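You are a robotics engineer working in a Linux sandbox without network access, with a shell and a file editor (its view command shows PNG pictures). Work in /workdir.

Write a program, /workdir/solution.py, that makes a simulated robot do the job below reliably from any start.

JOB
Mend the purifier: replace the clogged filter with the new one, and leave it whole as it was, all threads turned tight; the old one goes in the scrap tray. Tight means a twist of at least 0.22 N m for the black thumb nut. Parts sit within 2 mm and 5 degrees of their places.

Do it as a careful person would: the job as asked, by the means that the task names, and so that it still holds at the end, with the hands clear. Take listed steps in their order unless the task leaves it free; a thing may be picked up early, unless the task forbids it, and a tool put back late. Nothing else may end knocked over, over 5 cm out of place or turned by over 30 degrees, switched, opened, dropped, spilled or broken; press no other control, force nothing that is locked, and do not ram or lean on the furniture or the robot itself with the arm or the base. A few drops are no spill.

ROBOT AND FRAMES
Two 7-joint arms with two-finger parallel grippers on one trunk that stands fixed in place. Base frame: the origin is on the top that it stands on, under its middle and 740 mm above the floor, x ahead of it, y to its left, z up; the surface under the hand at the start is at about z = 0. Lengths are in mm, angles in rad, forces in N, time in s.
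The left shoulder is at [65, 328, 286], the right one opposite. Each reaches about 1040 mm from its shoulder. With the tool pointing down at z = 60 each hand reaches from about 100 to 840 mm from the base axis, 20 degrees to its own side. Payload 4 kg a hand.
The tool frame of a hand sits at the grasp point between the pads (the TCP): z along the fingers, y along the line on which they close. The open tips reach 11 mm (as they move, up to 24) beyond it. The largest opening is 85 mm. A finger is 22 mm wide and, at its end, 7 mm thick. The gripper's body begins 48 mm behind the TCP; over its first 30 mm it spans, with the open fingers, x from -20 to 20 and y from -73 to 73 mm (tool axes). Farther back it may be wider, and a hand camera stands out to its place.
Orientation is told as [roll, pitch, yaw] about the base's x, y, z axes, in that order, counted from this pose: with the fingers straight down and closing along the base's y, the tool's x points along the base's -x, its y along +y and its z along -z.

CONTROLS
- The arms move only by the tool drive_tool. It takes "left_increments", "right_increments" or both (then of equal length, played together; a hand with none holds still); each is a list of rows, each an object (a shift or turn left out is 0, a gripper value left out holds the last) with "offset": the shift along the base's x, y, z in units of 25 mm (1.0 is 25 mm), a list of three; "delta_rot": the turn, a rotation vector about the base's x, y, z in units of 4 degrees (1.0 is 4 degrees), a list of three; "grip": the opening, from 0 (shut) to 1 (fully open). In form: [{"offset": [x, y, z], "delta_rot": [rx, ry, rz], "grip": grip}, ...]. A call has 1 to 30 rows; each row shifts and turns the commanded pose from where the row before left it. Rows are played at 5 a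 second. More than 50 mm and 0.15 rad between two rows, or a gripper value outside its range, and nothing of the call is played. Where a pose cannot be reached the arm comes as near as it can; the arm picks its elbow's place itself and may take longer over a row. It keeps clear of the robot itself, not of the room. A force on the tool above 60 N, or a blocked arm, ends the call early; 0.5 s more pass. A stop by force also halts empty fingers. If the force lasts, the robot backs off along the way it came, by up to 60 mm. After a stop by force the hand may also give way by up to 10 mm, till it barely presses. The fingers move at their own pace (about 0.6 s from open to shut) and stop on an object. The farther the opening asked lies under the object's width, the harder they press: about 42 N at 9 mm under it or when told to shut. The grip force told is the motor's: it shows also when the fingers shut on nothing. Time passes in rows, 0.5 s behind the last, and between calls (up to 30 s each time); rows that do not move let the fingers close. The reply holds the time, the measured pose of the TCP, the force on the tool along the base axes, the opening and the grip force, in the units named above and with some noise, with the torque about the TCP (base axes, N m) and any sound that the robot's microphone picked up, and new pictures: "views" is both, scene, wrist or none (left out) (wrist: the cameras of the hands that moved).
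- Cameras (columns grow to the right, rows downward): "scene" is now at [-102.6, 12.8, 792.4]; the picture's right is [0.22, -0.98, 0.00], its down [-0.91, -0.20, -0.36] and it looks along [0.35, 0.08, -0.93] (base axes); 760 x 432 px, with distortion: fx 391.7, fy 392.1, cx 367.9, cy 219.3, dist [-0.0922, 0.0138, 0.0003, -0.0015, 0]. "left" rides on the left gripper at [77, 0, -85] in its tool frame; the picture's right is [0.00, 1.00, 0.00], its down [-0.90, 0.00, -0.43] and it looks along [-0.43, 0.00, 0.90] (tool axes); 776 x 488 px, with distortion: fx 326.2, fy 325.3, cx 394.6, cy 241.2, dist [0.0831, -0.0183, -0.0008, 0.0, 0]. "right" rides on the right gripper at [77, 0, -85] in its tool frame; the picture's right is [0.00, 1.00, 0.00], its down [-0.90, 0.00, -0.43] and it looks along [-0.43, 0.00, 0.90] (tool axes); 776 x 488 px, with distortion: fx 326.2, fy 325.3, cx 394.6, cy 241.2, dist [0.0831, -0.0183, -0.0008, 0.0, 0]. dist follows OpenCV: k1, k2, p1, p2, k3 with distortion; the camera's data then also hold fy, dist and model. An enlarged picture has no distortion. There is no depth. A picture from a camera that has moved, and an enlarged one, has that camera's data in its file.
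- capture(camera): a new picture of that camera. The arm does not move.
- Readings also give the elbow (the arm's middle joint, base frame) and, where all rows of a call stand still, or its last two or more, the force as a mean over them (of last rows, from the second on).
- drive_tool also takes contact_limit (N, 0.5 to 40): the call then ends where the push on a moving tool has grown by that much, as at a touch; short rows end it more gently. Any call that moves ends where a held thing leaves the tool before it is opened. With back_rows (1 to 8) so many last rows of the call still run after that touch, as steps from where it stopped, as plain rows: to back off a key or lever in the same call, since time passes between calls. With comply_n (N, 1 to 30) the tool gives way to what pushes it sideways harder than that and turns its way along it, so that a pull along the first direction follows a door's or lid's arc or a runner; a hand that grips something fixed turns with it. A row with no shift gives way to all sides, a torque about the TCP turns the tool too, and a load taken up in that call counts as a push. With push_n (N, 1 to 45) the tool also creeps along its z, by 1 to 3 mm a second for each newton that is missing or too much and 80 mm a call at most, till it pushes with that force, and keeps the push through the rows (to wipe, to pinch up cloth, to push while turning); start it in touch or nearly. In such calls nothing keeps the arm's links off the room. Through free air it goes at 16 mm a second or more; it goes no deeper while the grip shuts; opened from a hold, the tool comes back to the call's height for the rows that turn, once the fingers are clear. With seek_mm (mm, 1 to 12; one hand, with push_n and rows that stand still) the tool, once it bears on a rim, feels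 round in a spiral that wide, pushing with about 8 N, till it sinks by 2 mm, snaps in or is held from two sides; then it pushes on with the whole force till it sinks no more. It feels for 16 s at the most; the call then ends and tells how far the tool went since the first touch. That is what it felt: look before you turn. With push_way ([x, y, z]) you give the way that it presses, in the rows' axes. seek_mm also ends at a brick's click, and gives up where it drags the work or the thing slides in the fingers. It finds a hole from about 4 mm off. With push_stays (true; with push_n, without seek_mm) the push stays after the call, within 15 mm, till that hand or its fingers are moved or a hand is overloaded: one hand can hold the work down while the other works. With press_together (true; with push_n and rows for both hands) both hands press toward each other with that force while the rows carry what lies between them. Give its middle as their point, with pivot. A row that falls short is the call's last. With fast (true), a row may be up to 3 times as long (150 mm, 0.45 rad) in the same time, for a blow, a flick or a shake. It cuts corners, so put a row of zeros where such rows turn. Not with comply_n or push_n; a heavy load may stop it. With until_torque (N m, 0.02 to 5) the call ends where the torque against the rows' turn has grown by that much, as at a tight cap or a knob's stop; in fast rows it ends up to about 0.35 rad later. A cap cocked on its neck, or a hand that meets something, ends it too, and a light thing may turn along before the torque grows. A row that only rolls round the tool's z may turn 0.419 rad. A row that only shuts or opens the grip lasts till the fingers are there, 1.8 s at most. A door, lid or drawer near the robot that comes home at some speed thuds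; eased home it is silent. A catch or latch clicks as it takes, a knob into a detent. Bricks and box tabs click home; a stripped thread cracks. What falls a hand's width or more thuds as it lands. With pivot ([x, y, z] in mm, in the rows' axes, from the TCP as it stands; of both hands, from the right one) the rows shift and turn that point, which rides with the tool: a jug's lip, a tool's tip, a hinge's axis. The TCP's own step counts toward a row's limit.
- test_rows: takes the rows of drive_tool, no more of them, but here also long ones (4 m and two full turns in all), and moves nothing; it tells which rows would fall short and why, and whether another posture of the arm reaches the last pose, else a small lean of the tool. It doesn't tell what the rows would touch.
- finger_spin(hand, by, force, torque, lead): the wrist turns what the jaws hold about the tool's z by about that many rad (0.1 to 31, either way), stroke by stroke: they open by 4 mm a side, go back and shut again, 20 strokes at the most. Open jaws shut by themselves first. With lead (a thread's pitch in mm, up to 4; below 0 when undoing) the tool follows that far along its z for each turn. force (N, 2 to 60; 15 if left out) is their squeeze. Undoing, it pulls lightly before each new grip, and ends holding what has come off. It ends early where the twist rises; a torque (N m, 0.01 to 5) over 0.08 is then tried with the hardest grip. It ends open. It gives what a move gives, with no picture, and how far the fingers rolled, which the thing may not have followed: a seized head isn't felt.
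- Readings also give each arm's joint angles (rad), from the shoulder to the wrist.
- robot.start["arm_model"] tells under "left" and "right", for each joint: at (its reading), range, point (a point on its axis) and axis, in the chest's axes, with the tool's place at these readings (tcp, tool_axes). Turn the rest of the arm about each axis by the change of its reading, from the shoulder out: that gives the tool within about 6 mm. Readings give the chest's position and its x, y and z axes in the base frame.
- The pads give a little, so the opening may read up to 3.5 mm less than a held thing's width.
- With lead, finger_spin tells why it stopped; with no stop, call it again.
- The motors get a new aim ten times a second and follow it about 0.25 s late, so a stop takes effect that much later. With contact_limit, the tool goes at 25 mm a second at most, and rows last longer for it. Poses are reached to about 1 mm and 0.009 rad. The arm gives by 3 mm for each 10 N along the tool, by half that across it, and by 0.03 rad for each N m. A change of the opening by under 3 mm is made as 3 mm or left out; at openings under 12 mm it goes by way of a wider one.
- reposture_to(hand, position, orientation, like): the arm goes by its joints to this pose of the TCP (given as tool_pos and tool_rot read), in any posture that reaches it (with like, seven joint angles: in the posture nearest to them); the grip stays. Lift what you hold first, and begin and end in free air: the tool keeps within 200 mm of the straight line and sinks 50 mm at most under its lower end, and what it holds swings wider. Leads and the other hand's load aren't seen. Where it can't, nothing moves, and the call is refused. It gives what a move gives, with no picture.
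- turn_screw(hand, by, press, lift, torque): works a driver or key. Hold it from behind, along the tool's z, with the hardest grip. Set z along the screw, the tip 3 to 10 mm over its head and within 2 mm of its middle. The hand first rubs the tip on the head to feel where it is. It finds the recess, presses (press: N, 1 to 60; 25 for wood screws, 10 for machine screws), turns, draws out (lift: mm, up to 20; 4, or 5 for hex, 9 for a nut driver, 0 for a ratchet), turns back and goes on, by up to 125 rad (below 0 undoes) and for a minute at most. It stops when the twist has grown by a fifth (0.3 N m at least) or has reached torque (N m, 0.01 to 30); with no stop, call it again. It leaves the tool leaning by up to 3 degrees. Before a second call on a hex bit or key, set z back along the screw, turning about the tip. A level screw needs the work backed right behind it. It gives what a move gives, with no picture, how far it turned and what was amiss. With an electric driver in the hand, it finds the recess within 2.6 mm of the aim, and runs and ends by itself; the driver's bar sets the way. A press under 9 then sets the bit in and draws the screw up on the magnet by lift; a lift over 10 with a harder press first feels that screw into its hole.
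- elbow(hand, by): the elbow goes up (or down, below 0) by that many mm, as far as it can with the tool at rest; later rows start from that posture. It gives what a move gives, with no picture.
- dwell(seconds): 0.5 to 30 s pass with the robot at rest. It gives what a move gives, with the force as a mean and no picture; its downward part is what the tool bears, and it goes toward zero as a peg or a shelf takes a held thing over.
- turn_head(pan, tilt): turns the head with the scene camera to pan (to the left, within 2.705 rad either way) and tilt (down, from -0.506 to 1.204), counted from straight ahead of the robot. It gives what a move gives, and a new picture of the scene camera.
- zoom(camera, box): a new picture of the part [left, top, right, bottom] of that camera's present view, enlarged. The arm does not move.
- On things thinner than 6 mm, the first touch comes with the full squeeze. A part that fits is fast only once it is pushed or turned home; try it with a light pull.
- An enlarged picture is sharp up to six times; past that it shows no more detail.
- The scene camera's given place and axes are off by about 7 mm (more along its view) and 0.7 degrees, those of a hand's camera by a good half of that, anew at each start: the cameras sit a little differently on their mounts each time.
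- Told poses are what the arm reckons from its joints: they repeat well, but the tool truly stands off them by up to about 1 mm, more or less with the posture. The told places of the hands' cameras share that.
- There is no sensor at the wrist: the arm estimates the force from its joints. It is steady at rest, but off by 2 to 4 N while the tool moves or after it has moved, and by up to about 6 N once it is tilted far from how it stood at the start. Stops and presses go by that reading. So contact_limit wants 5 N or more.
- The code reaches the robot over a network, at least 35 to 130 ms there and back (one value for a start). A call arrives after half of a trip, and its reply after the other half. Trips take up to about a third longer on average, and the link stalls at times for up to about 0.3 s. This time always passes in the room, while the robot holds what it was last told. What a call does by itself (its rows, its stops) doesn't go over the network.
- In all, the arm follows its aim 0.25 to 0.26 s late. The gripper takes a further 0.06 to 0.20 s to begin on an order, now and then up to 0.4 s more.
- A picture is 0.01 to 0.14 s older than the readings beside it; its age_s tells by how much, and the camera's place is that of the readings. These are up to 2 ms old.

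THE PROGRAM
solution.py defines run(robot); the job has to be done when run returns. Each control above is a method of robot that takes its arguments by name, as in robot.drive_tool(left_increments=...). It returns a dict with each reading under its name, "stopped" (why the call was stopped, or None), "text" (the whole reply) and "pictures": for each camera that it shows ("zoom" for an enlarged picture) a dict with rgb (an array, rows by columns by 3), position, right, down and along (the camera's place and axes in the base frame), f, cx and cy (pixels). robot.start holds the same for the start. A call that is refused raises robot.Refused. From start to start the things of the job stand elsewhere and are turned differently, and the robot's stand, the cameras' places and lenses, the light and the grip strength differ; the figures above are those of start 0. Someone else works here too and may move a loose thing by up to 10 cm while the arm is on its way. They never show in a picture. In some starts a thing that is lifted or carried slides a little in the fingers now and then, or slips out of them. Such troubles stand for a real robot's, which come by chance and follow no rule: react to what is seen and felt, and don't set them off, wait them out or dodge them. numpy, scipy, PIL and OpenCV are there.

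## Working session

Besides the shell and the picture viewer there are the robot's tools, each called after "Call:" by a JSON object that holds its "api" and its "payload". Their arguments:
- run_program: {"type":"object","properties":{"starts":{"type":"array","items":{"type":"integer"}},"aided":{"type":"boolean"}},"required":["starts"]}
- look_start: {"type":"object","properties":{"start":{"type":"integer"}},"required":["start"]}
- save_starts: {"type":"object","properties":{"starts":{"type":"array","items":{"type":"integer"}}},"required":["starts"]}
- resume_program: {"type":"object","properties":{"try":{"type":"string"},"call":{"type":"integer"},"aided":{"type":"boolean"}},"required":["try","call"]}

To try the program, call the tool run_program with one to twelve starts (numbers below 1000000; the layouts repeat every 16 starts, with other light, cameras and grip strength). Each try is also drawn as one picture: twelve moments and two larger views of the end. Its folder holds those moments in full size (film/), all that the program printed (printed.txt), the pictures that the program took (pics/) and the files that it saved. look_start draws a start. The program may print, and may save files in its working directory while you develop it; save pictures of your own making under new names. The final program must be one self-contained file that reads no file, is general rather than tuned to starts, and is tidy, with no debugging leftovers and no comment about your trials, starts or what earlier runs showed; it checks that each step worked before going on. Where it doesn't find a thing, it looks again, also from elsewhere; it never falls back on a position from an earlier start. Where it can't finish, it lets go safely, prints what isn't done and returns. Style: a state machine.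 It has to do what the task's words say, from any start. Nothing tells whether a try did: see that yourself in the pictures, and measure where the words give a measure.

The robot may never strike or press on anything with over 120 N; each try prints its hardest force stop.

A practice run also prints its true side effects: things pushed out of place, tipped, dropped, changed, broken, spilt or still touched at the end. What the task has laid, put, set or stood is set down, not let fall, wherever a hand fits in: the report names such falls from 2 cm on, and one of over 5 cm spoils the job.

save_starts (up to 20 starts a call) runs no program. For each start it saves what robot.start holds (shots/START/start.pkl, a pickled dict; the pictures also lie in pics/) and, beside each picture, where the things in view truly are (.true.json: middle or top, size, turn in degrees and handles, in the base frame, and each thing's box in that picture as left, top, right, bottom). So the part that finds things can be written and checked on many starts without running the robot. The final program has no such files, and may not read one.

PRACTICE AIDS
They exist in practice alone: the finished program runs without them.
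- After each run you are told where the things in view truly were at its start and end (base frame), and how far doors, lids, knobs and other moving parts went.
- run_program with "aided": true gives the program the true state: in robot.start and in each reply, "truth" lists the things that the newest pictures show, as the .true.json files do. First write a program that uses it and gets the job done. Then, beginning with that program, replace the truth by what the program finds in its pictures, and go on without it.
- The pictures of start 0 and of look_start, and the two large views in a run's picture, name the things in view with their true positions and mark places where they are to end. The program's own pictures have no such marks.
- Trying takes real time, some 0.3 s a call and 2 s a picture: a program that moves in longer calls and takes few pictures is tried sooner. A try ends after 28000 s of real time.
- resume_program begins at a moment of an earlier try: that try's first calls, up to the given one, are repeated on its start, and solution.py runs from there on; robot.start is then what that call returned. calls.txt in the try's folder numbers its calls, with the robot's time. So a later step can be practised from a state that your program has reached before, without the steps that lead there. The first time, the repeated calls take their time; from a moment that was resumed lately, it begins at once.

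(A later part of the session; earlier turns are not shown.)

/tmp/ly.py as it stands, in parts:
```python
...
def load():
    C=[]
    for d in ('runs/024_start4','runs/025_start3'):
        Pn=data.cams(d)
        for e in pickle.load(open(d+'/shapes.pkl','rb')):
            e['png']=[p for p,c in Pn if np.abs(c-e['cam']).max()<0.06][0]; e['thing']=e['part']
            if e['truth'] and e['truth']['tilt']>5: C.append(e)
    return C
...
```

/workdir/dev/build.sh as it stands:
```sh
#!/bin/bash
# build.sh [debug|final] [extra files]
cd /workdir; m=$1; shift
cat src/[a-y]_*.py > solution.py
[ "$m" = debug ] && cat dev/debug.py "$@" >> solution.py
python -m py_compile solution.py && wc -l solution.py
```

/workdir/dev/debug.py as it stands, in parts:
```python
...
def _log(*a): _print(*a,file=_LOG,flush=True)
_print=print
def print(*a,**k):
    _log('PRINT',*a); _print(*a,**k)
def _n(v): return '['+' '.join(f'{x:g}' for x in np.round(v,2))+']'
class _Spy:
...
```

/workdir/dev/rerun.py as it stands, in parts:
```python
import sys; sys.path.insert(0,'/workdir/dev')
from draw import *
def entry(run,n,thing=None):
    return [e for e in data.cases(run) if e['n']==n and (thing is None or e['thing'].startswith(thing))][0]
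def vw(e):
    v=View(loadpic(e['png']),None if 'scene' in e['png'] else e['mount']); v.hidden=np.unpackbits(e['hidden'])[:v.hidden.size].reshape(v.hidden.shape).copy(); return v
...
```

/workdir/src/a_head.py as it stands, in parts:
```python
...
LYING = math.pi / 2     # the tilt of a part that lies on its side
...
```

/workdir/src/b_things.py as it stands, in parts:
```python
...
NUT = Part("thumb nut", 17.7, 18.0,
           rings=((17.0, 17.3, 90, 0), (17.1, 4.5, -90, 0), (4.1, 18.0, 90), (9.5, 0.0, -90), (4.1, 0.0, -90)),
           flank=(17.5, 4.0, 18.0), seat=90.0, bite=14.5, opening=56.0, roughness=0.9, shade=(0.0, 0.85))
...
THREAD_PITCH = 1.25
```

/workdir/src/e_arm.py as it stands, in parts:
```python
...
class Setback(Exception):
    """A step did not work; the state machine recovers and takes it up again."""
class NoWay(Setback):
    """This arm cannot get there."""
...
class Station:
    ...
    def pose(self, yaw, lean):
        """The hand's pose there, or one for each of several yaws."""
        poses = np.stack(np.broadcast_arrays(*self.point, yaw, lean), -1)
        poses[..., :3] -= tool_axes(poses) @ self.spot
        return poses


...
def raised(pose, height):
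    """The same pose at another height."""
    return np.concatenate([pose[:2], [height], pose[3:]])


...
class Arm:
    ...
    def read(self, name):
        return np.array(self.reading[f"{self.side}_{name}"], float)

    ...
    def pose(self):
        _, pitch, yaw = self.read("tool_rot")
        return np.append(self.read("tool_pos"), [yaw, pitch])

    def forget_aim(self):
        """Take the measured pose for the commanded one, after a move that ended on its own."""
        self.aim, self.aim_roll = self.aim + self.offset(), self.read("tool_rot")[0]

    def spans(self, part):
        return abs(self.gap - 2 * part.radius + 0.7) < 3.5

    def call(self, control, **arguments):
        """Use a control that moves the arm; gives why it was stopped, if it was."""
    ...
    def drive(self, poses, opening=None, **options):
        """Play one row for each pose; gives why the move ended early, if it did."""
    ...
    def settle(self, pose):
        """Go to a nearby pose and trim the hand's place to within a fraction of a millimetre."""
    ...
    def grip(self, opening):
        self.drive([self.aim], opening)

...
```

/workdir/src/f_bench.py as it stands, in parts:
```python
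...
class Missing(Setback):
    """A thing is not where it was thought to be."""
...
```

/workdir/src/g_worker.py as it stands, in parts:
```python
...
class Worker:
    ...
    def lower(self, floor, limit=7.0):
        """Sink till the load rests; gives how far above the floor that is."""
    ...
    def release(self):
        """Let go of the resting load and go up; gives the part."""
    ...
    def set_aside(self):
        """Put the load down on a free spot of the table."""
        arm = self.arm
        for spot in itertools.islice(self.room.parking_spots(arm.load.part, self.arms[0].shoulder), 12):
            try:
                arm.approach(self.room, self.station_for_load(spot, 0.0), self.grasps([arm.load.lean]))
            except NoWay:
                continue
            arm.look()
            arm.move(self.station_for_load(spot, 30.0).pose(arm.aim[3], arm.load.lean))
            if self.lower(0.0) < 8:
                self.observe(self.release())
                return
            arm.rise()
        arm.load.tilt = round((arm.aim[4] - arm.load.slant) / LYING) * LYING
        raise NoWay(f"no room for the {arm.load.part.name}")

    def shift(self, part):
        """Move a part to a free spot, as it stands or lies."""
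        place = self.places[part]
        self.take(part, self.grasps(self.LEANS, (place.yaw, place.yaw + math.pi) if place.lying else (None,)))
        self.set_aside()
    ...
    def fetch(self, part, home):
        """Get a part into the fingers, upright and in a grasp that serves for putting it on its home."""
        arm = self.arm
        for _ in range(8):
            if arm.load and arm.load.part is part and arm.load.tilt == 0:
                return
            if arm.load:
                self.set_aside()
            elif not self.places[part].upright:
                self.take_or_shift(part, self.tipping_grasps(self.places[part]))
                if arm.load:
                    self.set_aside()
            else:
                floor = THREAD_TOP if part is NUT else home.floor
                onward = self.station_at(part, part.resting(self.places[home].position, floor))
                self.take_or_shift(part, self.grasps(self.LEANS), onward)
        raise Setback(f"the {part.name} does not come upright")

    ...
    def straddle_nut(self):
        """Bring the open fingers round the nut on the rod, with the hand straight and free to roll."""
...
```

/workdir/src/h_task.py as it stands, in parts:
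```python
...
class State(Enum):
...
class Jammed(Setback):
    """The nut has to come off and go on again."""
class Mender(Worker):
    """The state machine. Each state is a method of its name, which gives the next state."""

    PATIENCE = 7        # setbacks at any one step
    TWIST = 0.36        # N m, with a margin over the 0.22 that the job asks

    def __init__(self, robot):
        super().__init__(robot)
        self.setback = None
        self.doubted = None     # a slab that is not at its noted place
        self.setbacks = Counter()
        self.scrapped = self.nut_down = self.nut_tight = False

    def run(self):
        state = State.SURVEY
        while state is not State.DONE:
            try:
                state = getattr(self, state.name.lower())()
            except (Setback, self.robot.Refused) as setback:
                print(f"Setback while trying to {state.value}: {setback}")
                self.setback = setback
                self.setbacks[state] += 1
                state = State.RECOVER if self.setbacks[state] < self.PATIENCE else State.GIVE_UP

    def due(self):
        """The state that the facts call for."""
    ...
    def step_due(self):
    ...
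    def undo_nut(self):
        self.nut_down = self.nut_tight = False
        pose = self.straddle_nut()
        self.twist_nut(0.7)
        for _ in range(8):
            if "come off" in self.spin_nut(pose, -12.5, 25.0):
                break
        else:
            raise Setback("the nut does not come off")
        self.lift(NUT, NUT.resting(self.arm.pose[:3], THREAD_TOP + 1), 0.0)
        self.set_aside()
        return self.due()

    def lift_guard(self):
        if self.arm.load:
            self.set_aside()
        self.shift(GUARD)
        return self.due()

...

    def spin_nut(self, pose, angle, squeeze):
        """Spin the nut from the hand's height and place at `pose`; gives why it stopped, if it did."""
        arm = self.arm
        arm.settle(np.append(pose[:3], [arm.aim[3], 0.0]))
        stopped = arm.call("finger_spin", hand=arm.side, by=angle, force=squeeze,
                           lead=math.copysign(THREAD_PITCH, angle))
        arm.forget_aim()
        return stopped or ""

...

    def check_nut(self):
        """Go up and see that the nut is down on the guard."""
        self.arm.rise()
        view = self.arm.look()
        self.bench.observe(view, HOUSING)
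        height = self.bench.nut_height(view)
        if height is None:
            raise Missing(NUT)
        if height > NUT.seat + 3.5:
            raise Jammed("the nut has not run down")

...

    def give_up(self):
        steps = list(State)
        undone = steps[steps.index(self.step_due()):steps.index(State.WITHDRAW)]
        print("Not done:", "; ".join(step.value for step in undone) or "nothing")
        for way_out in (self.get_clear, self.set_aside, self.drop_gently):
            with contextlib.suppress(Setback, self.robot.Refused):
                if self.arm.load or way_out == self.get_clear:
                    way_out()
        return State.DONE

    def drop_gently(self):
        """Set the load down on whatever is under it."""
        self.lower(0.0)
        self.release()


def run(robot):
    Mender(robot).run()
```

```bash
cd /workdir; cat runs/030_start15/log.txt | cut -c1-150
```

```text
1 capt H[74 189]z0y-112 F[74 189]z34y-16 G[74 189]z34y-119 N[74 189]z90y-179 O[137 -24]z4y-107 T[137 -24]z0y82
2 t905 drive_ r 1r [74.9 188.3 119.1] [0 -0 2.67] F [0.1 0.6 0.2] Mz -0.05 gap 55.9 q7 -1.9   
3 t906 drive_ r 1r [74.3 189.4 119.2] [0 -0 2.67] F [1 1.7 -1.2] Mz -0.15 gap 55.9 q7 -1.9   
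4 t906 drive_ r 1r [74.4 188.3 118.8] [0 -0 2.67] F [0.9 0.8 -0.1] Mz -0.19 gap 55.9 q7 -1.9   
5 t908 drive_ r 1r [74.5 188.7 119.1] [0 -0 2.67] F [2.2 1.2 1.9] Mz -0.1 gap 36.0 q7 -1.9   
6 t909 drive_ r 3r push_n=8 [74.5 188.7 119.1] [0 -0 2.67] F [2.3 -0.2 6.6] Mz -0.09 gap 36.0 q7 -1.9   
7 t912 drive_ r 10r until_torque=2.0 push_n=8 [73.1 188.6 118.5] [0 -0 -2.71] F [1.3 -1.1 7.3] Mz -0.11 gap 34.8 q7 -1.2   
8 t913 drive_ r 1r [74 188.4 117.3] [0 -0 -2.71] F [-0.4 0.9 0.4] Mz -0.06 gap 55.9 q7 -1.2   
9 t915 drive_ r 9r [73.8 188.9 119] [0 0 2.67] F [0.9 -0.8 0] Mz 0.16 gap 55.9 q7 -1.9   
10 capt H[74 189]z0y-112 F[74 189]z34y-16 G[74 189]z34y-119 N[74 189]z90y-139 O[137 -24]z4y-107 T[137 -24]z0y82
--- 8 0.3
11 t916 drive_ r 1r [74.1 189 118.9] [0 0 2.67] F [-1.6 1.7 -1.4] Mz 0.08 gap 35.5 q7 -1.9   
12 t918 drive_ r 3r push_n=8 [74.1 189 118.9] [0 0 2.67] F [-1.7 -2.7 9.7] Mz 0.07 gap 35.5 q7 -1.9   
13 t920 drive_ r 10r until_torque=0.3 push_n=8 [73.8 189.1 118.2] [-0 0 1.98] F [1.9 3 8] Mz 0.19 gap 34.8 q7 -2.5   
14 t922 drive_ r 1r [73.8 188.8 117.6] [0 0 1.97] F [-1.9 0.3 1.8] Mz 0.14 gap 55.9 q7 -2.5   
15 t924 drive_ r 7r [74.6 188.7 118.7] [0 0 2.67] F [-1.1 0.5 0.9] Mz 0.11 gap 55.9 q7 -1.9   
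16 capt H[74 189]z0y-112 F[74 189]z34y-16 G[74 189]z34y-119 N[74 189]z90y-173 O[137 -24]z4y-107 T[137 -24]z0y82
--- 8 0.36
17 t925 drive_ r 1r [74.7 188.7 118.8] [0 0 2.67] F [-1.4 1 0.6] Mz 0.1 gap 36.0 q7 -1.9   
18 t926 drive_ r 3r push_n=8 [74.7 188.7 118.8] [0 -0 2.67] F [-1.5 -2.8 10.1] Mz 0.1 gap 36.0 q7 -1.9   
19 t928 drive_ r 10r until_torque=0.36 push_n=8 [74.1 189.1 117.6] [0 -0 2.28] F [-1.8 1.5 1] Mz -0.19 gap 34.8 q7 -2.3  STOP stopped in row 7 (right 
20 t929 drive_ r 1r [74.1 189.1 120.7] [0 -0 2.28] F [-0.5 0.1 0.8] Mz 0.03 gap 55.9 q7 -2.2   
21 t931 drive_ r 5r [74.4 188.7 118.8] [-0 0 2.67] F [-0.1 0.8 0.1] Mz -0.06 gap 55.9 q7 -1.9   
22 capt H[74 189]z0y-112 F[74 189]z34y-16 G[74 189]z34y-119 N[74 189]z90y176 O[137 -24]z4y-107 T[137 -24]z0y82
--- 8 0.42
23 t933 drive_ r 1r [74.4 188.8 118.9] [-0 0 2.67] F [1.2 2.3 -0.1] Mz -0.14 gap 35.5 q7 -1.9   
24 t934 drive_ r 3r push_n=8 [74.4 188.8 118.9] [-0 0 2.67] F [1 -2.7 10.8] Mz 0.15 gap 35.5 q7 -1.9   
25 t935 drive_ r 10r until_torque=0.42 push_n=8 [74.3 188.6 118.2] [-0 0 2.6] F [0.3 1.6 0.1] Mz -0.33 gap 36.0 q7 -2.0  STOP stopped in row 3 (right 
26 t936 drive_ r 1r [74.4 188.6 121.2] [-0.01 0 2.61] F [-1.3 1.6 0.2] Mz 0.07 gap 55.6 q7 -2.0   
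27 t937 drive_ r 1r [74 188.4 119] [0.01 -0 2.67] F [-0.4 0.7 -0.6] Mz 0.04 gap 55.6 q7 -1.9   
28 capt H[74 189]z0y-112 F[74 189]z34y-16 G[74 189]z34y-119 N[74 189]z90y176 O[137 -24]z4y-107 T[137 -24]z0y82
--- 8 0.5
29 t938 drive_ r 1r [74.2 189 119.6] [0 -0 2.67] F [-0.1 -0.4 2] Mz 0.19 gap 35.5 q7 -1.9   
30 t940 drive_ r 3r push_n=8 [74.2 189 119.6] [0 -0 2.67] F [-0.5 -4.8 10.9] Mz 0.12 gap 35.5 q7 -1.9   
31 t942 drive_ r 10r until_torque=0.5 push_n=8 [73.6 189.4 117.5] [0 -0 2.26] F [1.3 0.4 0.7] Mz -0.5 gap 34.8 q7 -2.3  STOP stopped in row 8 (right h
32 t943 drive_ r 1r [73.6 189.4 120.6] [0 -0 2.26] F [1.1 0 0.6] Mz -0.19 gap 55.9 q7 -2.3   
33 t945 drive_ r 5r [74.3 188.4 118.7] [0 0 2.67] F [-1.3 0 -0.1] Mz -0.12 gap 55.9 q7 -1.9   
34 capt H[74 189]z0y-111 F[74 188]z34y-16 G[74 189]z34y-118 N[74 189]z90y175 O[137 -24]z4y-107 T[137 -24]z0y82
--- 8 0.6
35 t946 drive_ r 1r [74.4 188.8 118.9] [0 0 2.67] F [0.5 3.1 -0.4] Mz -0.26 gap 35.5 q7 -1.9   
36 t947 drive_ r 3r push_n=8 [74.4 188.8 118.9] [0 0 2.67] F [-0.1 -1.6 8.1] Mz -0.09 gap 35.5 q7 -1.9   
37 t950 drive_ r 10r until_torque=0.6 push_n=8 [73.7 189 116.4] [0 0 2.25] F [0.8 2.3 -0.5] Mz -0.22 gap 34.8 q7 -2.3  STOP stopped in row 8 (right ha
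38 t951 drive_ r 1r [73.8 188.8 119.6] [0 0 2.26] F [-1 2.3 1.7] Mz -0.07 gap 55.9 q7 -2.3   
39 t953 drive_ r 5r [74.4 189.5 119.3] [0 0 2.67] F [0.7 1.1 -0.7] Mz -0.07 gap 55.9 q7 -1.9   
40 capt H[74 189]z0y-111 F[74 189]z34y-15 G[74 189]z34y-117 N[74 189]z90y174 O[137 -24]z4y-107 T[137 -24]z0y82
--- 15 0.5
41 t955 drive_ r 1r [73.9 188.7 119.4] [0 0 2.67] F [-0.6 2 -0.1] Mz 0.09 gap 35.5 q7 -1.9   
42 t956 drive_ r 3r push_n=15 [74 188.7 119.3] [0 0 2.67] F [-0.9 -4 15.5] Mz 0.06 gap 35.5 q7 -1.9   
43 t958 drive_ r 10r until_torque=0.5 push_n=15 [73.3 189.5 113.6] [-0 -0 2.14] F [-0.3 0.4 0.4] Mz -0.28 gap 35.2 q7 -2.4  STOP stopped in row 9 (rig
44 t960 drive_ r 1r [73.2 189.6 116.8] [-0 -0 2.14] F [-2.5 2 1] Mz -0.09 gap 55.9 q7 -2.4   
45 t962 drive_ r 6r [74.1 188.7 118.7] [0 0 2.67] F [-0.6 3.2 0.8] Mz 0.0 gap 55.9 q7 -1.9   
46 capt H[74 189]z0y-111 F[74 189]z34y-15 G[74 189]z34y-117 N[74 189]z90y171 O[137 -24]z4y-107 T[137 -24]z0y82
--- 0 0.5
47 t963 drive_ r 1r [74.2 189 118.9] [0 0 2.67] F [-2 1 0.5] Mz 0.14 gap 35.2 q7 -1.9   
48 t965 drive_ r 10r until_torque=0.5 [73.8 189.1 118.5] [0 0.01 2.48] F [-2 0.7 0.3] Mz -0.04 gap 35.2 q7 -2.1  STOP stopped in row 4 (right hand): t
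49 t966 drive_ r 1r [74 188.9 121.8] [0 0.01 2.48] F [-0.4 0.3 0.3] Mz 0.07 gap 56.4 q7 -2.1   
50 t967 drive_ r 3r [74.5 188.2 119.2] [-0 0 2.67] F [-0.3 1.7 0.1] Mz -0.05 gap 56.4 q7 -1.9   
51 capt H[74 189]z0y-120 F[74 189]z34y-25 G[73 189]z34y-127 N[74 189]z90y161 O[137 -24]z4y-107 T[137 -24]z0y82
--- undo
52 t968 drive_ r 1r [74.4 188.4 119.1] [-0 0 2.67] F [0.7 0.9 -0.6] Mz -0.21 gap 35.5 q7 -1.9   
53 t970 drive_ r 3r push_n=8 [74.4 188.4 119] [-0 0 2.67] F [0.5 -3.6 11.2] Mz -0.17 gap 35.5 q7 -1.9   
54 t972 drive_ r 10r until_torque=2.0 push_n=8 [73.6 189.2 117.1] [-0 0 -2.72] F [-0.6 1.7 6.4] Mz -0.04 gap 34.8 q7 -1.2   
55 t973 drive_ r 1r [73.7 188.1 116] [0 0 -2.71] F [-2.4 0.6 -0.3] Mz 0.06 gap 55.9 q7 -1.2   
56 t976 drive_ r 9r [74.8 189 118.6] [-0 0 2.67] F [0.8 0.1 -0.6] Mz -0.02 gap 55.9 q7 -1.9   
57 capt H[74 189]z0y-120 F[74 189]z34y-25 G[73 189]z34y-127 N[74 189]z90y-172 O[137 -24]z4y-107 T[137 -24]z0y82
```

```bash
cd /workdir; sed -n '/===== undo_nut/,/===== lift_guard/p' runs/027_start0/log.txt | cut -c1-170 | head -40
```

```text
===== undo_nut ['clogged filter', 'filter guard', 'thumb nut']
23   test ok
24 t49 drive_ r 16r [230.5 61 164.6] [0 0 -1.05] F [0.1 -0.4 -0.2] Mz 0.05 gap 56.4 q7 0.1   
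25 capt H[230 61]z0y-73 F[209 206]z0y58 G[230 61]z34y-73 N[230 61]z90y-73 O[230 61]z34y-73 T[226 -160]z0y-54
   FIND purifier housing r16 [230.6 61.2 0] yaw 17 tilt 0 sup 0.94 n1 err [0.6 0.2 0] 0.1s
   RES observe 0.35
26 t50 drive_ r 1r [229.7 62 144.4] [0 0.01 -1.05] F [0.3 -0.7 1.6] Mz 0.02 gap 56.4 q7 0.1   
27 t50 drive_ r 1r [230.4 60.5 145.2] [0 0.01 -1.05] F [-0.1 -0.8 0.4] Mz -0.03 gap 56.4 q7 0.1   
28 t51 drive_ r 1r [230.4 61.6 145.3] [0 0.01 -1.05] F [0.7 -1.3 -0.4] Mz -0.02 gap 56.4 q7 0.1   
29 t54 drive_ r 10r contact_limit=10.0 [230.7 61.9 119.1] [0 0.01 -1.05] F [0.5 -1.3 1] Mz 0.08 gap 56.4 q7 0.0   
30 t56 drive_ r 1r [230.3 61.6 119.2] [0 0 -1.05] F [-0.3 -1.2 1.1] Mz 0.14 gap 34.6 q7 0.0   
31 t57 drive_ r 3r push_n=15.0 [230.3 61.6 119.2] [0 0 -1.05] F [-0.6 -4.9 13.8] Mz 0.13 gap 34.6 q7 0.0   
32 t60 drive_ r 10r push_n=15.0 until_torque=0.36 [230.2 61.6 119.2] [0 0 -0.35] F [0.7 -4.5 14] Mz 0.11 gap 34.6 q7 0.7   
33 t62 drive_ r 1r [230.4 61.3 115.9] [0 0 -0.35] F [1 -0.3 0.7] Mz 0.13 gap 56.1 q7 0.7   
34 t67 drive_ r 30r [229.1 61.1 117.8] [-0.01 0 2.3] F [-0.8 -1.1 -0.3] Mz -0.02 gap 56.1 q7 3.1   
35 t68 drive_ r 16r [229 60.3 117.9] [-0.01 0 2.31] F [0.2 -0.8 0.1] Mz -0.01 gap 56.1 q7 3.1   
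PRINT Setback while trying to undo the thumb nut: the right hand did not arrive (it fell short)
===== recover ['clogged filter', 'filter guard', 'thumb nut']
36 t69 drive_ r 1r [228.1 59.4 118] [-0 0.01 2.3] F [1.1 -0.9 -1.2] Mz 0.12 gap 68.0 q7 3.1   
37 t70 drive_ r 3r [227.5 59.4 165.4] [-0 0.01 2.3] F [1.1 -1.3 -1.9] Mz -0.17 gap 68.0 q7 3.1   
===== undo_nut ['clogged filter', 'filter guard', 'thumb nut']
38   test ok
39 t77 drive_ r 27r [231.8 60.6 165.1] [0 0 -0.84] F [-0.8 -0.4 0.4] Mz -0.01 gap 56.1 q7 0.3   
40 capt H[230 61]z0y-73 F[209 206]z0y58 G[230 61]z34y-73 N[230 61]z90y-34 O[230 62]z34y-73 T[226 -160]z0y-54
   FIND purifier housing r16 [230.5 61.3 0] yaw 17 tilt 0 sup 0.99 n1 err [0.5 0.3 0] 0.1s
   RES observe 0.08
41 t78 drive_ r 1r [230.6 60.2 144.9] [0 0 -0.84] F [1.2 -1.3 0.2] Mz 0.04 gap 56.1 q7 0.3   
42 t78 drive_ r 1r [230.9 61.4 145.3] [0 0 -0.84] F [0.9 -1.6 0.8] Mz 0.08 gap 56.1 q7 0.3   
43 t81 drive_ r 10r contact_limit=10.0 [231.4 61.1 119.2] [0 0 -0.84] F [0.7 -2 1.5] Mz 0.1 gap 56.1 q7 0.2   
44 t82 drive_ r 1r [231 60.8 119.2] [0 0 -0.84] F [-0.3 -3.3 0.7] Mz 0.0 gap 34.6 q7 0.2   
45 t84 drive_ r 3r push_n=15.0 [231 60.8 119.2] [0 0 -0.84] F [0.3 -6.4 15.9] Mz -0.02 gap 34.6 q7 0.2   
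46 t86 drive_ r 10r push_n=15.0 until_torque=0.36 [231.2 61.3 119.4] [0 0 -0.14] F [0.4 -5.2 13.6] Mz 0.05 gap 34.6 q7 0.9   
47 t87 drive_ r 1r [231.1 61.5 116.4] [0 0 -0.14] F [1.8 -0.3 -0.2] Mz 0.2 gap 56.1 q7 0.9   
48 t89 drive_ r 7r [230.9 61 118.7] [-0 0 -0.83] F [0.1 -1.2 -0.7] Mz 0.04 gap 56.1 q7 0.3   
49 t90 drive_ r 1r [230.8 61.1 118.7] [-0 0 -0.83] F [0 -1.4 -0.8] Mz 0.04 gap 56.1 q7 0.3   
50 t166 finger r by=-12.5 force=25.0 lead=-1.25 [230.6 61.3 121.3] [-0 0 -0.9] F [0.8 -1.9 -0.9] Mz 0.0 gap 53.1 q7 0.6 -12.497  
51 t166 drive_ r 1r [230.5 61.4 119.1] [-0 0 -0.9] F [1.4 -0.8 0.3] Mz 0.09 gap 53.1 q7 0.6   
52 t241 finger r by=-12.5 force=25.0 lead=-1.25 [231.2 60.9 121.5] [0 0 -0.96] F [0.7 -1.7 0.2] Mz -0.04 gap 53.1 q7 0.6 -12.497  
53 t241 drive_ r 1r [229.9 61.2 119] [0 0 -0.96] F [0.8 -0.5 1.3] Mz 0.11 gap 53.1 q7 0.6   
54 t242 drive_ r 1r [230.1 61.3 119] [0 0 -0.96] F [0.7 -0.9 1.4] Mz 0.11 gap 53.1 q7 0.6   
```

```bash
cd /workdir; cat > /tmp/x.py <<'EOF'

def run(robot):
    m=_M[0]=Mender(_Spy(robot)); arm=m.arms[1]; r=m.robot
    m.arm=arm
    out=[]
    def rec(tag):
        rep=r.capture(camera='right'); t={x['name']:x for x in rep['truth']}
        n,h=t['black thumb nut']['yaw'],t['blue purifier housing']['yaw']
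        out.append((tag,math.degrees(arm.pose[3]),n,h,arm.read('moment')[2],arm.read('contact_force')[2],arm.gap,arm.pose[2]))
        _log('ROW',*[x if isinstance(x,str) else round(float(x),2) for x in out[-1]])
    rec('s')
    def steps(n,deg,tag):
        for k in range(n):
            p=arm.aim+[0,0,0,math.radians(deg),0]; p[2]=arm.pose[2]
            arm.aim[2]=p[2]
            arm.drive([p,p],push_n=8.0); rec(tag)
    steps(12,2.5,'undo')
    steps(28,-2.5,'tight')
    steps(20,2.5,'undo')
    steps(26,-2.5,'tight')
    _pk.dump(out,open('rows.pkl','wb'))
EOF
dev/build.sh debug /tmp/x.py
```

```text
1666 solution.py
```

Call:
{"api": "resume_program", "payload": {"try": "027_start0", "call": 30, "aided": true}}

```text
start 0: the program ran to its end; ended at 148 s after 173 calls; force stops 0; side effects: ft guard is still touched; ft nut is still touched; picture: runs/031_start0/film.png
truly, at the start (base frame, mm): blue purifier housing middle [230.0, 61.0, 51.0], turned -73.0 degrees; new filter middle [209.0, 206.0, 20.0], turned 58.0 degrees; steel filter guard middle [230.0, 61.0, 62.0], turned -73.0 degrees; black thumb nut middle [230.0, 61.0, 99.0], turned -73.0 degrees; clogged filter middle [230.0, 61.0, 54.0], turned -73.0 degrees; scrap top [226.0, -160.0, 4.0], turned -54.0 degrees; leaflet middle [462.0, -80.0, 133.0], turned -82.0 degrees; small white push button middle [303.0, 480.0, 18.0], turned -90.0 degrees; scrap tray middle [226.0, -160.0, 18.0], turned -54.0 degrees; yellow push button middle [228.0, 445.0, 18.0], turned -90.0 degrees; leaflet middle [466.0, 720.0, 133.0], turned -90.0 degrees
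truly, at the end (base frame, mm): blue purifier housing middle [230.0, 61.0, 51.0], turned -74.0 degrees; new filter middle [209.0, 206.0, 20.0], turned 58.0 degrees; steel filter guard middle [230.0, 61.0, 62.0], turned -74.0 degrees; black thumb nut middle [230.0, 61.0, 99.0], turned -106.0 degrees; clogged filter middle [230.0, 61.0, 54.0], turned -74.0 degrees; scrap top [226.0, -160.0, 4.0], turned -54.0 degrees; scrap tray middle [226.0, -160.0, 18.0], turned -54.0 degrees; leaflet middle [462.0, -80.0, 133.0], turned -82.0 degrees; yellow push button middle [228.0, 445.0, 18.0], turned -90.0 degrees; small white push button middle [303.0, 480.0, 18.0], turned -90.0 degrees
```

```bash
cd /workdir; grep ROW runs/031_start0/log.txt | cut -c5- 
```

```text
s -59.87 -73.0 -73.0 0.14 1.1 34.6 119.3
undo -57.7 -71.0 -73.0 0.01 10.5 34.6 119.3
undo -55.29 -68.0 -73.0 -0.1 7.1 34.6 119.3
undo -52.6 -66.0 -73.0 -0.06 6.5 34.6 119.3
undo -50.19 -63.0 -73.0 -0.07 9.5 34.6 119.3
undo -47.73 -61.0 -73.0 -0.09 7.0 34.6 119.3
undo -45.03 -58.0 -73.0 0.03 8.0 34.6 119.3
undo -42.8 -56.0 -73.0 -0.04 6.8 34.6 119.3
undo -40.11 -53.0 -73.0 0.13 10.4 34.6 119.3
undo -37.82 -51.0 -73.0 0.2 7.6 34.6 119.3
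undo -35.24 -48.0 -73.0 0.16 7.1 34.6 119.2
undo -32.49 -46.0 -73.0 0.0 6.8 34.6 119.2
undo -29.91 -43.0 -73.0 0.08 9.4 34.6 119.2
tight -32.37 -46.0 -73.0 0.08 6.9 34.6 119.2
tight -34.89 -48.0 -73.0 -0.03 5.9 34.6 119.2
tight -37.13 -51.0 -73.0 0.16 7.5 34.6 119.1
tight -39.71 -53.0 -73.0 0.19 8.8 34.6 119.1
tight -42.4 -56.0 -73.0 0.11 6.4 34.6 119.1
tight -44.69 -58.0 -73.0 0.1 8.2 34.6 119.1
tight -47.27 -61.0 -73.0 0.17 8.8 34.6 119.1
tight -49.79 -63.0 -73.0 0.06 8.1 34.6 119.0
tight -52.2 -66.0 -73.0 0.08 8.1 34.6 119.0
tight -54.83 -68.0 -73.0 0.23 7.2 34.6 119.0
tight -57.3 -71.0 -73.0 0.22 7.4 34.6 119.0
tight -59.7 -73.0 -73.0 0.17 7.3 34.6 119.0
tight -62.11 -76.0 -73.0 0.26 7.7 34.6 119.0
tight -64.69 -78.0 -73.0 0.15 6.4 34.6 119.0
tight -67.09 -81.0 -73.0 0.47 6.8 34.6 119.0
tight -69.5 -83.0 -73.0 0.34 7.0 34.6 118.9
tight -72.08 -86.0 -73.0 0.4 5.6 34.6 118.9
tight -74.2 -88.0 -73.0 0.16 5.5 34.6 118.9
tight -76.83 -90.0 -73.0 0.23 7.2 34.6 118.9
tight -78.9 -92.0 -73.0 0.44 5.7 34.6 118.8
tight -81.42 -94.0 -73.0 0.71 7.1 35.3 118.6
tight -84.0 -96.0 -73.0 0.69 6.9 35.3 118.6
tight -86.29 -98.0 -73.0 0.66 8.7 35.3 118.5
tight -88.81 -99.0 -73.0 0.63 8.1 35.3 118.4
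tight -91.5 -100.0 -73.0 0.67 6.7 35.6 118.1
tight -94.08 -100.0 -73.0 0.61 6.2 35.6 117.8
tight -96.43 -100.0 -73.0 0.68 6.2 36.0 117.6
tight -99.18 -100.0 -73.0 0.52 8.5 36.0 117.5
undo -98.03 -100.0 -73.0 -0.34 7.6 36.0 117.4
undo -95.51 -100.0 -73.0 -0.28 7.9 35.6 117.2
undo -93.22 -100.0 -73.0 -0.14 7.5 35.6 117.0
undo -90.3 -100.0 -73.0 0.04 7.5 35.3 116.6
undo -87.66 -100.0 -73.0 0.09 5.3 35.3 116.4
undo -85.6 -100.0 -73.0 -0.19 6.7 34.6 116.3
undo -83.48 -99.0 -73.0 -0.3 8.5 34.6 116.2
undo -81.07 -98.0 -73.0 -0.73 6.5 34.6 116.1
undo -78.32 -95.0 -73.0 -0.13 11.0 34.6 116.1
undo -75.69 -93.0 -73.0 -0.27 7.7 34.6 115.9
undo -73.11 -90.0 -73.0 -0.04 10.1 34.6 115.9
undo -70.3 -87.0 -73.0 -0.26 6.7 34.6 115.9
undo -68.01 -85.0 -73.0 -0.32 8.6 34.6 115.8
undo -65.2 -82.0 -73.0 -0.03 10.7 34.6 115.8
undo -62.91 -80.0 -73.0 -0.05 8.7 34.6 115.8
undo -60.28 -77.0 -73.0 -0.12 8.6 34.6 115.8
undo -57.7 -75.0 -73.0 -0.06 6.1 34.6 115.8
undo -55.23 -72.0 -73.0 0.0 8.2 34.6 115.8
undo -52.71 -70.0 -73.0 -0.03 8.7 34.6 115.8
undo -50.31 -67.0 -73.0 -0.01 8.3 34.6 115.8
tight -51.97 -69.0 -73.0 0.16 7.2 34.6 115.7
tight -54.77 -72.0 -73.0 0.08 8.5 34.6 115.7
tight -56.89 -74.0 -73.0 0.04 8.7 34.6 115.7
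tight -59.42 -76.0 -73.0 0.13 8.6 34.6 115.7
tight -61.88 -79.0 -73.0 0.25 5.8 34.6 115.7
tight -64.29 -81.0 -73.0 0.14 7.4 34.6 115.6
tight -66.92 -83.0 -73.0 0.3 6.5 34.6 115.6
tight -69.39 -86.0 -73.0 0.4 8.8 34.6 115.6
tight -71.79 -88.0 -73.0 0.41 9.6 34.6 115.6
tight -74.2 -90.0 -73.0 0.63 7.6 34.6 115.5
tight -76.72 -92.0 -73.0 0.49 6.0 34.6 115.4
tight -79.24 -94.0 -73.0 0.6 9.9 34.6 115.4
tight -81.42 -96.0 -73.0 0.6 7.9 34.6 115.4
tight -83.88 -98.0 -73.0 0.62 7.4 34.6 115.4
tight -86.12 -99.0 -73.0 0.76 7.7 34.6 115.2
tight -88.69 -101.0 -73.0 0.78 7.5 35.3 115.1
tight -91.1 -103.0 -73.0 0.92 8.3 35.3 115.0
tight -93.51 -104.0 -73.0 0.79 7.5 35.3 114.9
tight -96.49 -105.0 -74.0 0.46 8.3 35.6 114.5
tight -98.78 -105.0 -74.0 0.46 9.0 35.6 114.2
tight -101.7 -105.0 -74.0 0.41 7.8 35.6 113.8
tight -103.99 -106.0 -74.0 0.31 7.6 36.0 113.5
tight -106.68 -106.0 -74.0 0.34 8.5 36.0 113.3
tight -109.32 -106.0 -74.0 0.3 8.1 35.6 113.0
tight -112.19 -106.0 -74.0 0.27 7.7 35.6 112.8
tight -114.42 -106.0 -74.0 0.19 7.0 35.6 112.8
```

```bash
cd /workdir; python - <<'EOF'
import re
p='src/h_task.py'; s=open(p).read()
def rep(a,b):
    global s
    assert s.count(a)==1,a
    s=s.replace(a,b)
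rep('''    TWIST = 0.36        # N m, with a margin over the 0.22 that the job asks
''','''    TWIST = 0.48        # N m aimed at: the 0.22 that the job asks, and more than the reading can be off by
    LEAST_TWIST = 0.34  # N m that will do where the fingers slip before that
''')
rep('''            except (Setback, self.robot.Refused) as setback:
''','''            except Exception as setback:    # whatever went wrong, the hand is not to be left in the work
''')
rep('''        self.twist_nut(0.7)
        for _ in range(8):
            if "come off" in self.spin_nut(pose, -12.5, 25.0):
                break
        else:
            raise Setback("the nut does not come off")
''','''        self.twist_nut(0.5)
        if "come off" not in self.spin_nut(pose, -1, force=25.0):
            raise Setback("the nut does not come off")
''')
rep('''        pose = self.straddle_nut()
        for _ in range(6):
            if self.spin_nut(pose, 12.5, 12.0):
                break
        self.check_nut()
''','''        self.spin_nut(self.straddle_nut(), 1, force=12.0, torque=0.07)
        self.check_nut()
''')
rep('''        self.straddle_nut()
        for _ in range(2):
            self.twist_nut(-0.7)
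        self.check_nut()
        self.nut_tight = True
        return self.due()
''','''        self.straddle_nut()
        twist = 0.0
        for _ in range(4):
            if twist < self.TWIST:
                twist = max(twist, self.twist_nut(-0.7))
        if twist < self.LEAST_TWIST:
            self.nut_down = False
            raise Setback("the nut still turns easily")
        self.check_nut()
        print(f"The thumb nut took a twist of about {twist:.2f} N m.")
        self.nut_tight = True
        return self.due()
''')
a=s.index('    def spin_nut('); b=s.index('    def check_nut(')
s=s[:a]+'''    def spin_nut(self, pose, way, **options):
        """Spin the nut down (1) or up (-1), centred at the pose, till something stops that; gives what did."""
        arm = self.arm
        for _ in range(12):
            arm.settle(np.append(pose[:3], [arm.aim[3], 0.0]))
            stopped = arm.call("finger_spin", hand=arm.side, by=12.5 * way, lead=THREAD_PITCH * way, **options)
            arm.forget_aim()
            if stopped:
                return stopped
        raise Jammed("the nut spins without end")

    def twist_nut(self, angle):
        """Turn the nut step by step till it is tight, at most by the angle; gives the highest twist.

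        The hand presses down meanwhile, so that the purifier does not turn along.
        """
        arm = self.arm
        start, readings, twist = arm.aim.copy(), [0.0, 0.0], 0.0
        arm.grip(0.0)
        if not arm.spans(NUT):
            raise Missing(NUT)
        for turn in np.linspace(0, angle, round(abs(angle) / 0.05) + 1):
            if arm.drive([start + [0, 0, 0, turn, 0]] * 2, push_n=8.0):
                raise Setback("the hand was stopped at the nut")
            readings.append(arm.read("moment")[2])
            twist = max(twist, np.mean(readings[-3:]))
            if twist >= self.TWIST:
                break
        arm.drive([raised(arm.aim, start[2] + 5)], NUT.opening)
        arm.forget_aim()
        arm.settle(start)
        return twist

'''+s[b:]
a=s.index('    def give_up('); b=s.index('def run(robot)')
s=s[:a]+'''    def give_up(self):
        steps = list(State)
        undone = steps[steps.index(self.step_due()):steps.index(State.WITHDRAW)]
        print("Not done:", "; ".join(step.value for step in undone) or State.WITHDRAW.value)
        for way_out in (self.get_clear, self.empty_hand, self.set_down_here, self.get_clear):
            with contextlib.suppress(Exception):
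                way_out()
        return State.DONE

    def set_down_here(self):
        """Set the load, if there is one, on whatever is under it."""
        if self.arm.load:
            self.lower(0.0)
            self.release()


'''+s[b:]
s=s.replace('''        if self.arm.load:
            self.set_aside()
''','''        self.empty_hand()
''')
rep('''            if arm.load:
                self.set_aside()
''','''            self.empty_hand()
''')
open(p,'w').write(s)

p='src/g_worker.py'; s=open(p).read()
rep('''        arm.load.tilt = round((arm.aim[4] - arm.load.slant) / LYING) * LYING
        raise NoWay(f"no room for the {arm.load.part.name}")
''','''        raise NoWay(f"no room for the {arm.load.part.name}")

    def empty_hand(self):
        if self.arm.load:
            self.set_aside()
''')
rep('''                if arm.load:
                    self.set_aside()
''','''                self.empty_hand()
''')
open(p,'w').write(s)

p='dev/debug.py'; s=open(p).read()
rep('''    _log('PRINT',*a); _print(*a,**k)
''','''    import sys
    e=sys.exc_info()[1]
    if e is not None and not isinstance(e,Setback): _log(_tb.format_exc())
    _log('PRINT',*a); _print(*a,**k)
''')
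open(p,'w').write(s)
EOF
dev/build.sh debug
```

```text
1655 solution.py
```

Call:
{"api": "run_program", "payload": {"starts": [0,1,2,3], "aided": true}}

```text
start 0: the program ran to its end; ended at 700 s after 229 calls; force stops 0; side effects: none; picture: runs/032_start0/film.png
truly, at the start (base frame, mm): blue purifier housing middle [230.0, 61.0, 51.0], turned -73.0 degrees; new filter middle [209.0, 206.0, 20.0], turned 58.0 degrees; steel filter guard middle [230.0, 61.0, 62.0], turned -73.0 degrees; black thumb nut middle [230.0, 61.0, 99.0], turned -73.0 degrees; clogged filter middle [230.0, 61.0, 54.0], turned -73.0 degrees; scrap top [226.0, -160.0, 4.0], turned -54.0 degrees; leaflet middle [462.0, -80.0, 133.0], turned -82.0 degrees; small white push button middle [303.0, 480.0, 18.0], turned -90.0 degrees; scrap tray middle [226.0, -160.0, 18.0], turned -54.0 degrees; yellow push button middle [228.0, 445.0, 18.0], turned -90.0 degrees; leaflet middle [466.0, 720.0, 133.0], turned -90.0 degrees
truly, at the end (base frame, mm): blue purifier housing middle [229.0, 62.0, 51.0], turned -72.0 degrees; new filter middle [229.0, 62.0, 54.0], turned 59.0 degrees; steel filter guard middle [229.0, 62.0, 62.0], turned -73.0 degrees; black thumb nut middle [229.0, 62.0, 99.0], turned -134.0 degrees; clogged filter middle [227.0, -161.0, 24.0], turned -73.0 degrees; scrap top [226.0, -160.0, 4.0], turned -54.0 degrees; leaflet middle [462.0, -80.0, 133.0], turned -82.0 degrees; scrap tray middle [226.0, -160.0, 18.0], turned -54.0 degrees
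The thumb nut took a twist of about 0.48 N m.
The purifier is mended.

start 1: the program ran to its end; ended at 506 s after 196 calls; force stops 0; side effects: none; picture: runs/032_start1/film.png
truly, at the start (base frame, mm): blue purifier housing middle [182.0, 70.0, 51.0], turned -107.0 degrees; new filter middle [86.0, 211.0, 20.0], turned -39.0 degrees; steel filter guard middle [182.0, 70.0, 62.0], turned -107.0 degrees; black thumb nut middle [182.0, 70.0, 99.0], turned -107.0 degrees; clogged filter middle [182.0, 70.0, 54.0], turned -107.0 degrees; scrap top [151.0, -155.0, 4.0], turned -107.0 degrees; leaflet middle [453.0, 84.0, 133.0], turned -74.0 degrees; small white push button middle [303.0, 530.0, 18.0], turned -90.0 degrees; yellow push button middle [228.0, 495.0, 18.0], turned -90.0 degrees; leaflet middle [466.0, 770.0, 133.0], turned -90.0 degrees; scrap tray middle [151.0, -155.0, 18.0], turned -107.0 degrees; red push button middle [68.0, 495.0, 18.0], turned -90.0 degrees
truly, at the end (base frame, mm): blue purifier housing middle [182.0, 70.0, 51.0], turned -106.0 degrees; new filter middle [182.0, 71.0, 54.0], turned -54.0 degrees; steel filter guard middle [304.0, -183.0, 28.0], turned -119.0 degrees; black thumb nut middle [206.0, 202.0, 9.0], turned -94.0 degrees; clogged filter middle [153.0, -154.0, 24.0], turned 35.0 degrees; scrap top [151.0, -155.0, 4.0], turned -107.0 degrees; scrap tray middle [151.0, -155.0, 18.0], turned -107.0 degrees; leaflet middle [453.0, 84.0, 133.0], turned -74.0 degrees
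Setback while trying to take the guard off: the filter guard has slipped out of the fingers
Setback while trying to put the clogged filter in the scrap tray: the scrap tray is not in sight
Setback while trying to put the clogged filter in the scrap tray: the right hand did not arrive (stopped in row 3 (right hand): the arm was blocked (forearm on something outside); the commanded pose is now the measured one)
Setback while trying to put the guard back: the right hand did not arrive (stopped in row 10 (right hand): the arm was blocked (forearm on something outside); the commanded pose is now the measured one)
Setback while trying to put the guard back: the right hand did not arrive (stopped in row 3 (right hand): the arm was blocked (forearm on something outside); the commanded pose is now the measured one)
Setback while trying to put the guard back: the right hand did not arrive (stopped in row 2 (right hand): the arm was blocked (forearm on something outside); the commanded pose is now the measured one)
Setback while trying to put the guard back: the right hand did not arrive (stopped in row 2 (right hand): the arm was blocked (forearm on something outside); the commanded pose is now the measured one)
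Setback while trying to put the guard back: the right hand did not arrive (stopped in row 2 (right hand): the arm was blocked (forearm on something outside); the commanded pose is now the measured one)
Setback while trying to put the guard back: the right hand did not arrive (stopped in row 2 (right hand): the arm was blocked (forearm on something outside); the commanded pose is now the measured one)
Setback while trying to put the guard back: the right hand did not arrive (stopped in row 2 (right hand): the arm was blocked (forearm on something outside); the commanded pose is now the measured one)
Not done: put the guard back; put the thumb nut back; run the thumb nut down its thread; turn the thumb nut tight

start 2: the program ran to its end; ended at 720 s after 239 calls; force stops 0; side effects: none; picture: runs/032_start2/film.png
truly, at the start (base frame, mm): blue purifier housing middle [184.0, 72.0, 51.0], turned -76.0 degrees; new filter middle [235.0, 265.0, 20.0], turned -33.0 degrees; steel filter guard middle [184.0, 72.0, 62.0], turned -76.0 degrees; black thumb nut middle [184.0, 72.0, 99.0], turned -76.0 degrees; clogged filter middle [184.0, 72.0, 54.0], turned -76.0 degrees; scrap top [152.0, -122.0, 4.0], turned -62.0 degrees; leaflet middle [467.0, 30.0, 133.0], turned -92.0 degrees; scrap tray middle [152.0, -122.0, 18.0], turned -62.0 degrees; small white push button middle [303.0, 530.0, 18.0], turned -90.0 degrees; yellow push button middle [228.0, 495.0, 18.0], turned -90.0 degrees
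truly, at the end (base frame, mm): blue purifier housing middle [185.0, 72.0, 51.0], turned -77.0 degrees; new filter middle [185.0, 72.0, 54.0], turned -34.0 degrees; steel filter guard middle [185.0, 72.0, 62.0], turned -77.0 degrees; black thumb nut middle [185.0, 72.0, 99.0], turned -154.0 degrees; clogged filter middle [151.0, -123.0, 24.0], turned -76.0 degrees; scrap top [152.0, -122.0, 4.0], turned -62.0 degrees; scrap tray middle [152.0, -122.0, 18.0], turned -62.0 degrees; leaflet middle [467.0, 30.0, 133.0], turned -92.0 degrees
The thumb nut took a twist of about 0.50 N m.
The purifier is mended.

start 3: the program ran to its end; ended at 784 s after 332 calls; force stops 0; side effects: none; picture: runs/032_start3/film.png
truly, at the start (base frame, mm): blue purifier housing middle [160.0, 16.0, 51.0], turned -97.0 degrees; new filter middle [59.0, 190.0, 20.0], turned 125.0 degrees; steel filter guard middle [160.0, 16.0, 62.0], turned -97.0 degrees; black thumb nut middle [160.0, 16.0, 99.0], turned -97.0 degrees; scrap top [203.0, -193.0, 4.0], turned -84.0 degrees; leaflet middle [413.0, 155.0, 133.0], turned -103.0 degrees; scrap tray middle [203.0, -193.0, 18.0], turned -84.0 degrees; small white push button middle [303.0, 480.0, 18.0], turned -90.0 degrees; yellow push button middle [228.0, 445.0, 18.0], turned -90.0 degrees
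truly, at the end (base frame, mm): blue purifier housing middle [159.0, 17.0, 51.0], turned -97.0 degrees; steel filter guard middle [160.0, 17.0, 62.0], turned -133.0 degrees; black thumb nut middle [159.0, 17.0, 99.0], turned -179.0 degrees; clogged filter middle [203.0, -193.0, 24.0], turned -108.0 degrees; scrap top [203.0, -193.0, 4.0], turned -84.0 degrees; scrap tray middle [203.0, -193.0, 18.0], turned -84.0 degrees; leaflet middle [413.0, 155.0, 133.0], turned -103.0 degrees
Setback while trying to take the guard off: the right hand did not arrive (stopped in row 11 (right hand): the arm was blocked (upper arm on something outside); the commanded pose is now the measured one)
Setback while trying to put the clogged filter in the scrap tray: the right hand did not arrive (stopped in row 9 (right hand): the arm was blocked (upper arm on something outside); the commanded pose is now the measured one)
Setback while trying to put the clogged filter in the scrap tray: the right hand did not arrive (stopped in row 1 (right hand): the arm was blocked (upper arm on something outside); the commanded pose is now the measured one)
Setback while trying to put the clogged filter in the scrap tray: the right hand did not arrive (stopped in row 7 (right hand): the arm was blocked (upper arm on something outside); the commanded pose is now the measured one)
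Setback while trying to recover from a setback: the right hand did not arrive (stopped in row 1 (right hand): the arm was blocked (upper arm on something outside); the commanded pose is now the measured one)
Setback while trying to put the clogged filter in the scrap tray: the right hand did not arrive (stopped in row 1 (right hand): the arm was blocked (upper arm on something outside); the commanded pose is now the measured one)
Setback while trying to put the clogged filter in the scrap tray: the right hand did not arrive (stopped in row 1 (right hand): the arm was blocked (upper arm on something outside); the commanded pose is now the measured one)
Setback while trying to put the clogged filter in the scrap tray: the right hand did not arrive (stopped in row 7 (right hand): the arm was blocked (upper arm on something outside); the commanded pose is now the measured one)
Setback while trying to turn the thumb nut tight: the nut still turns easily
The thumb nut took a twist of about 0.50 N m.
The purifier is mended.
```

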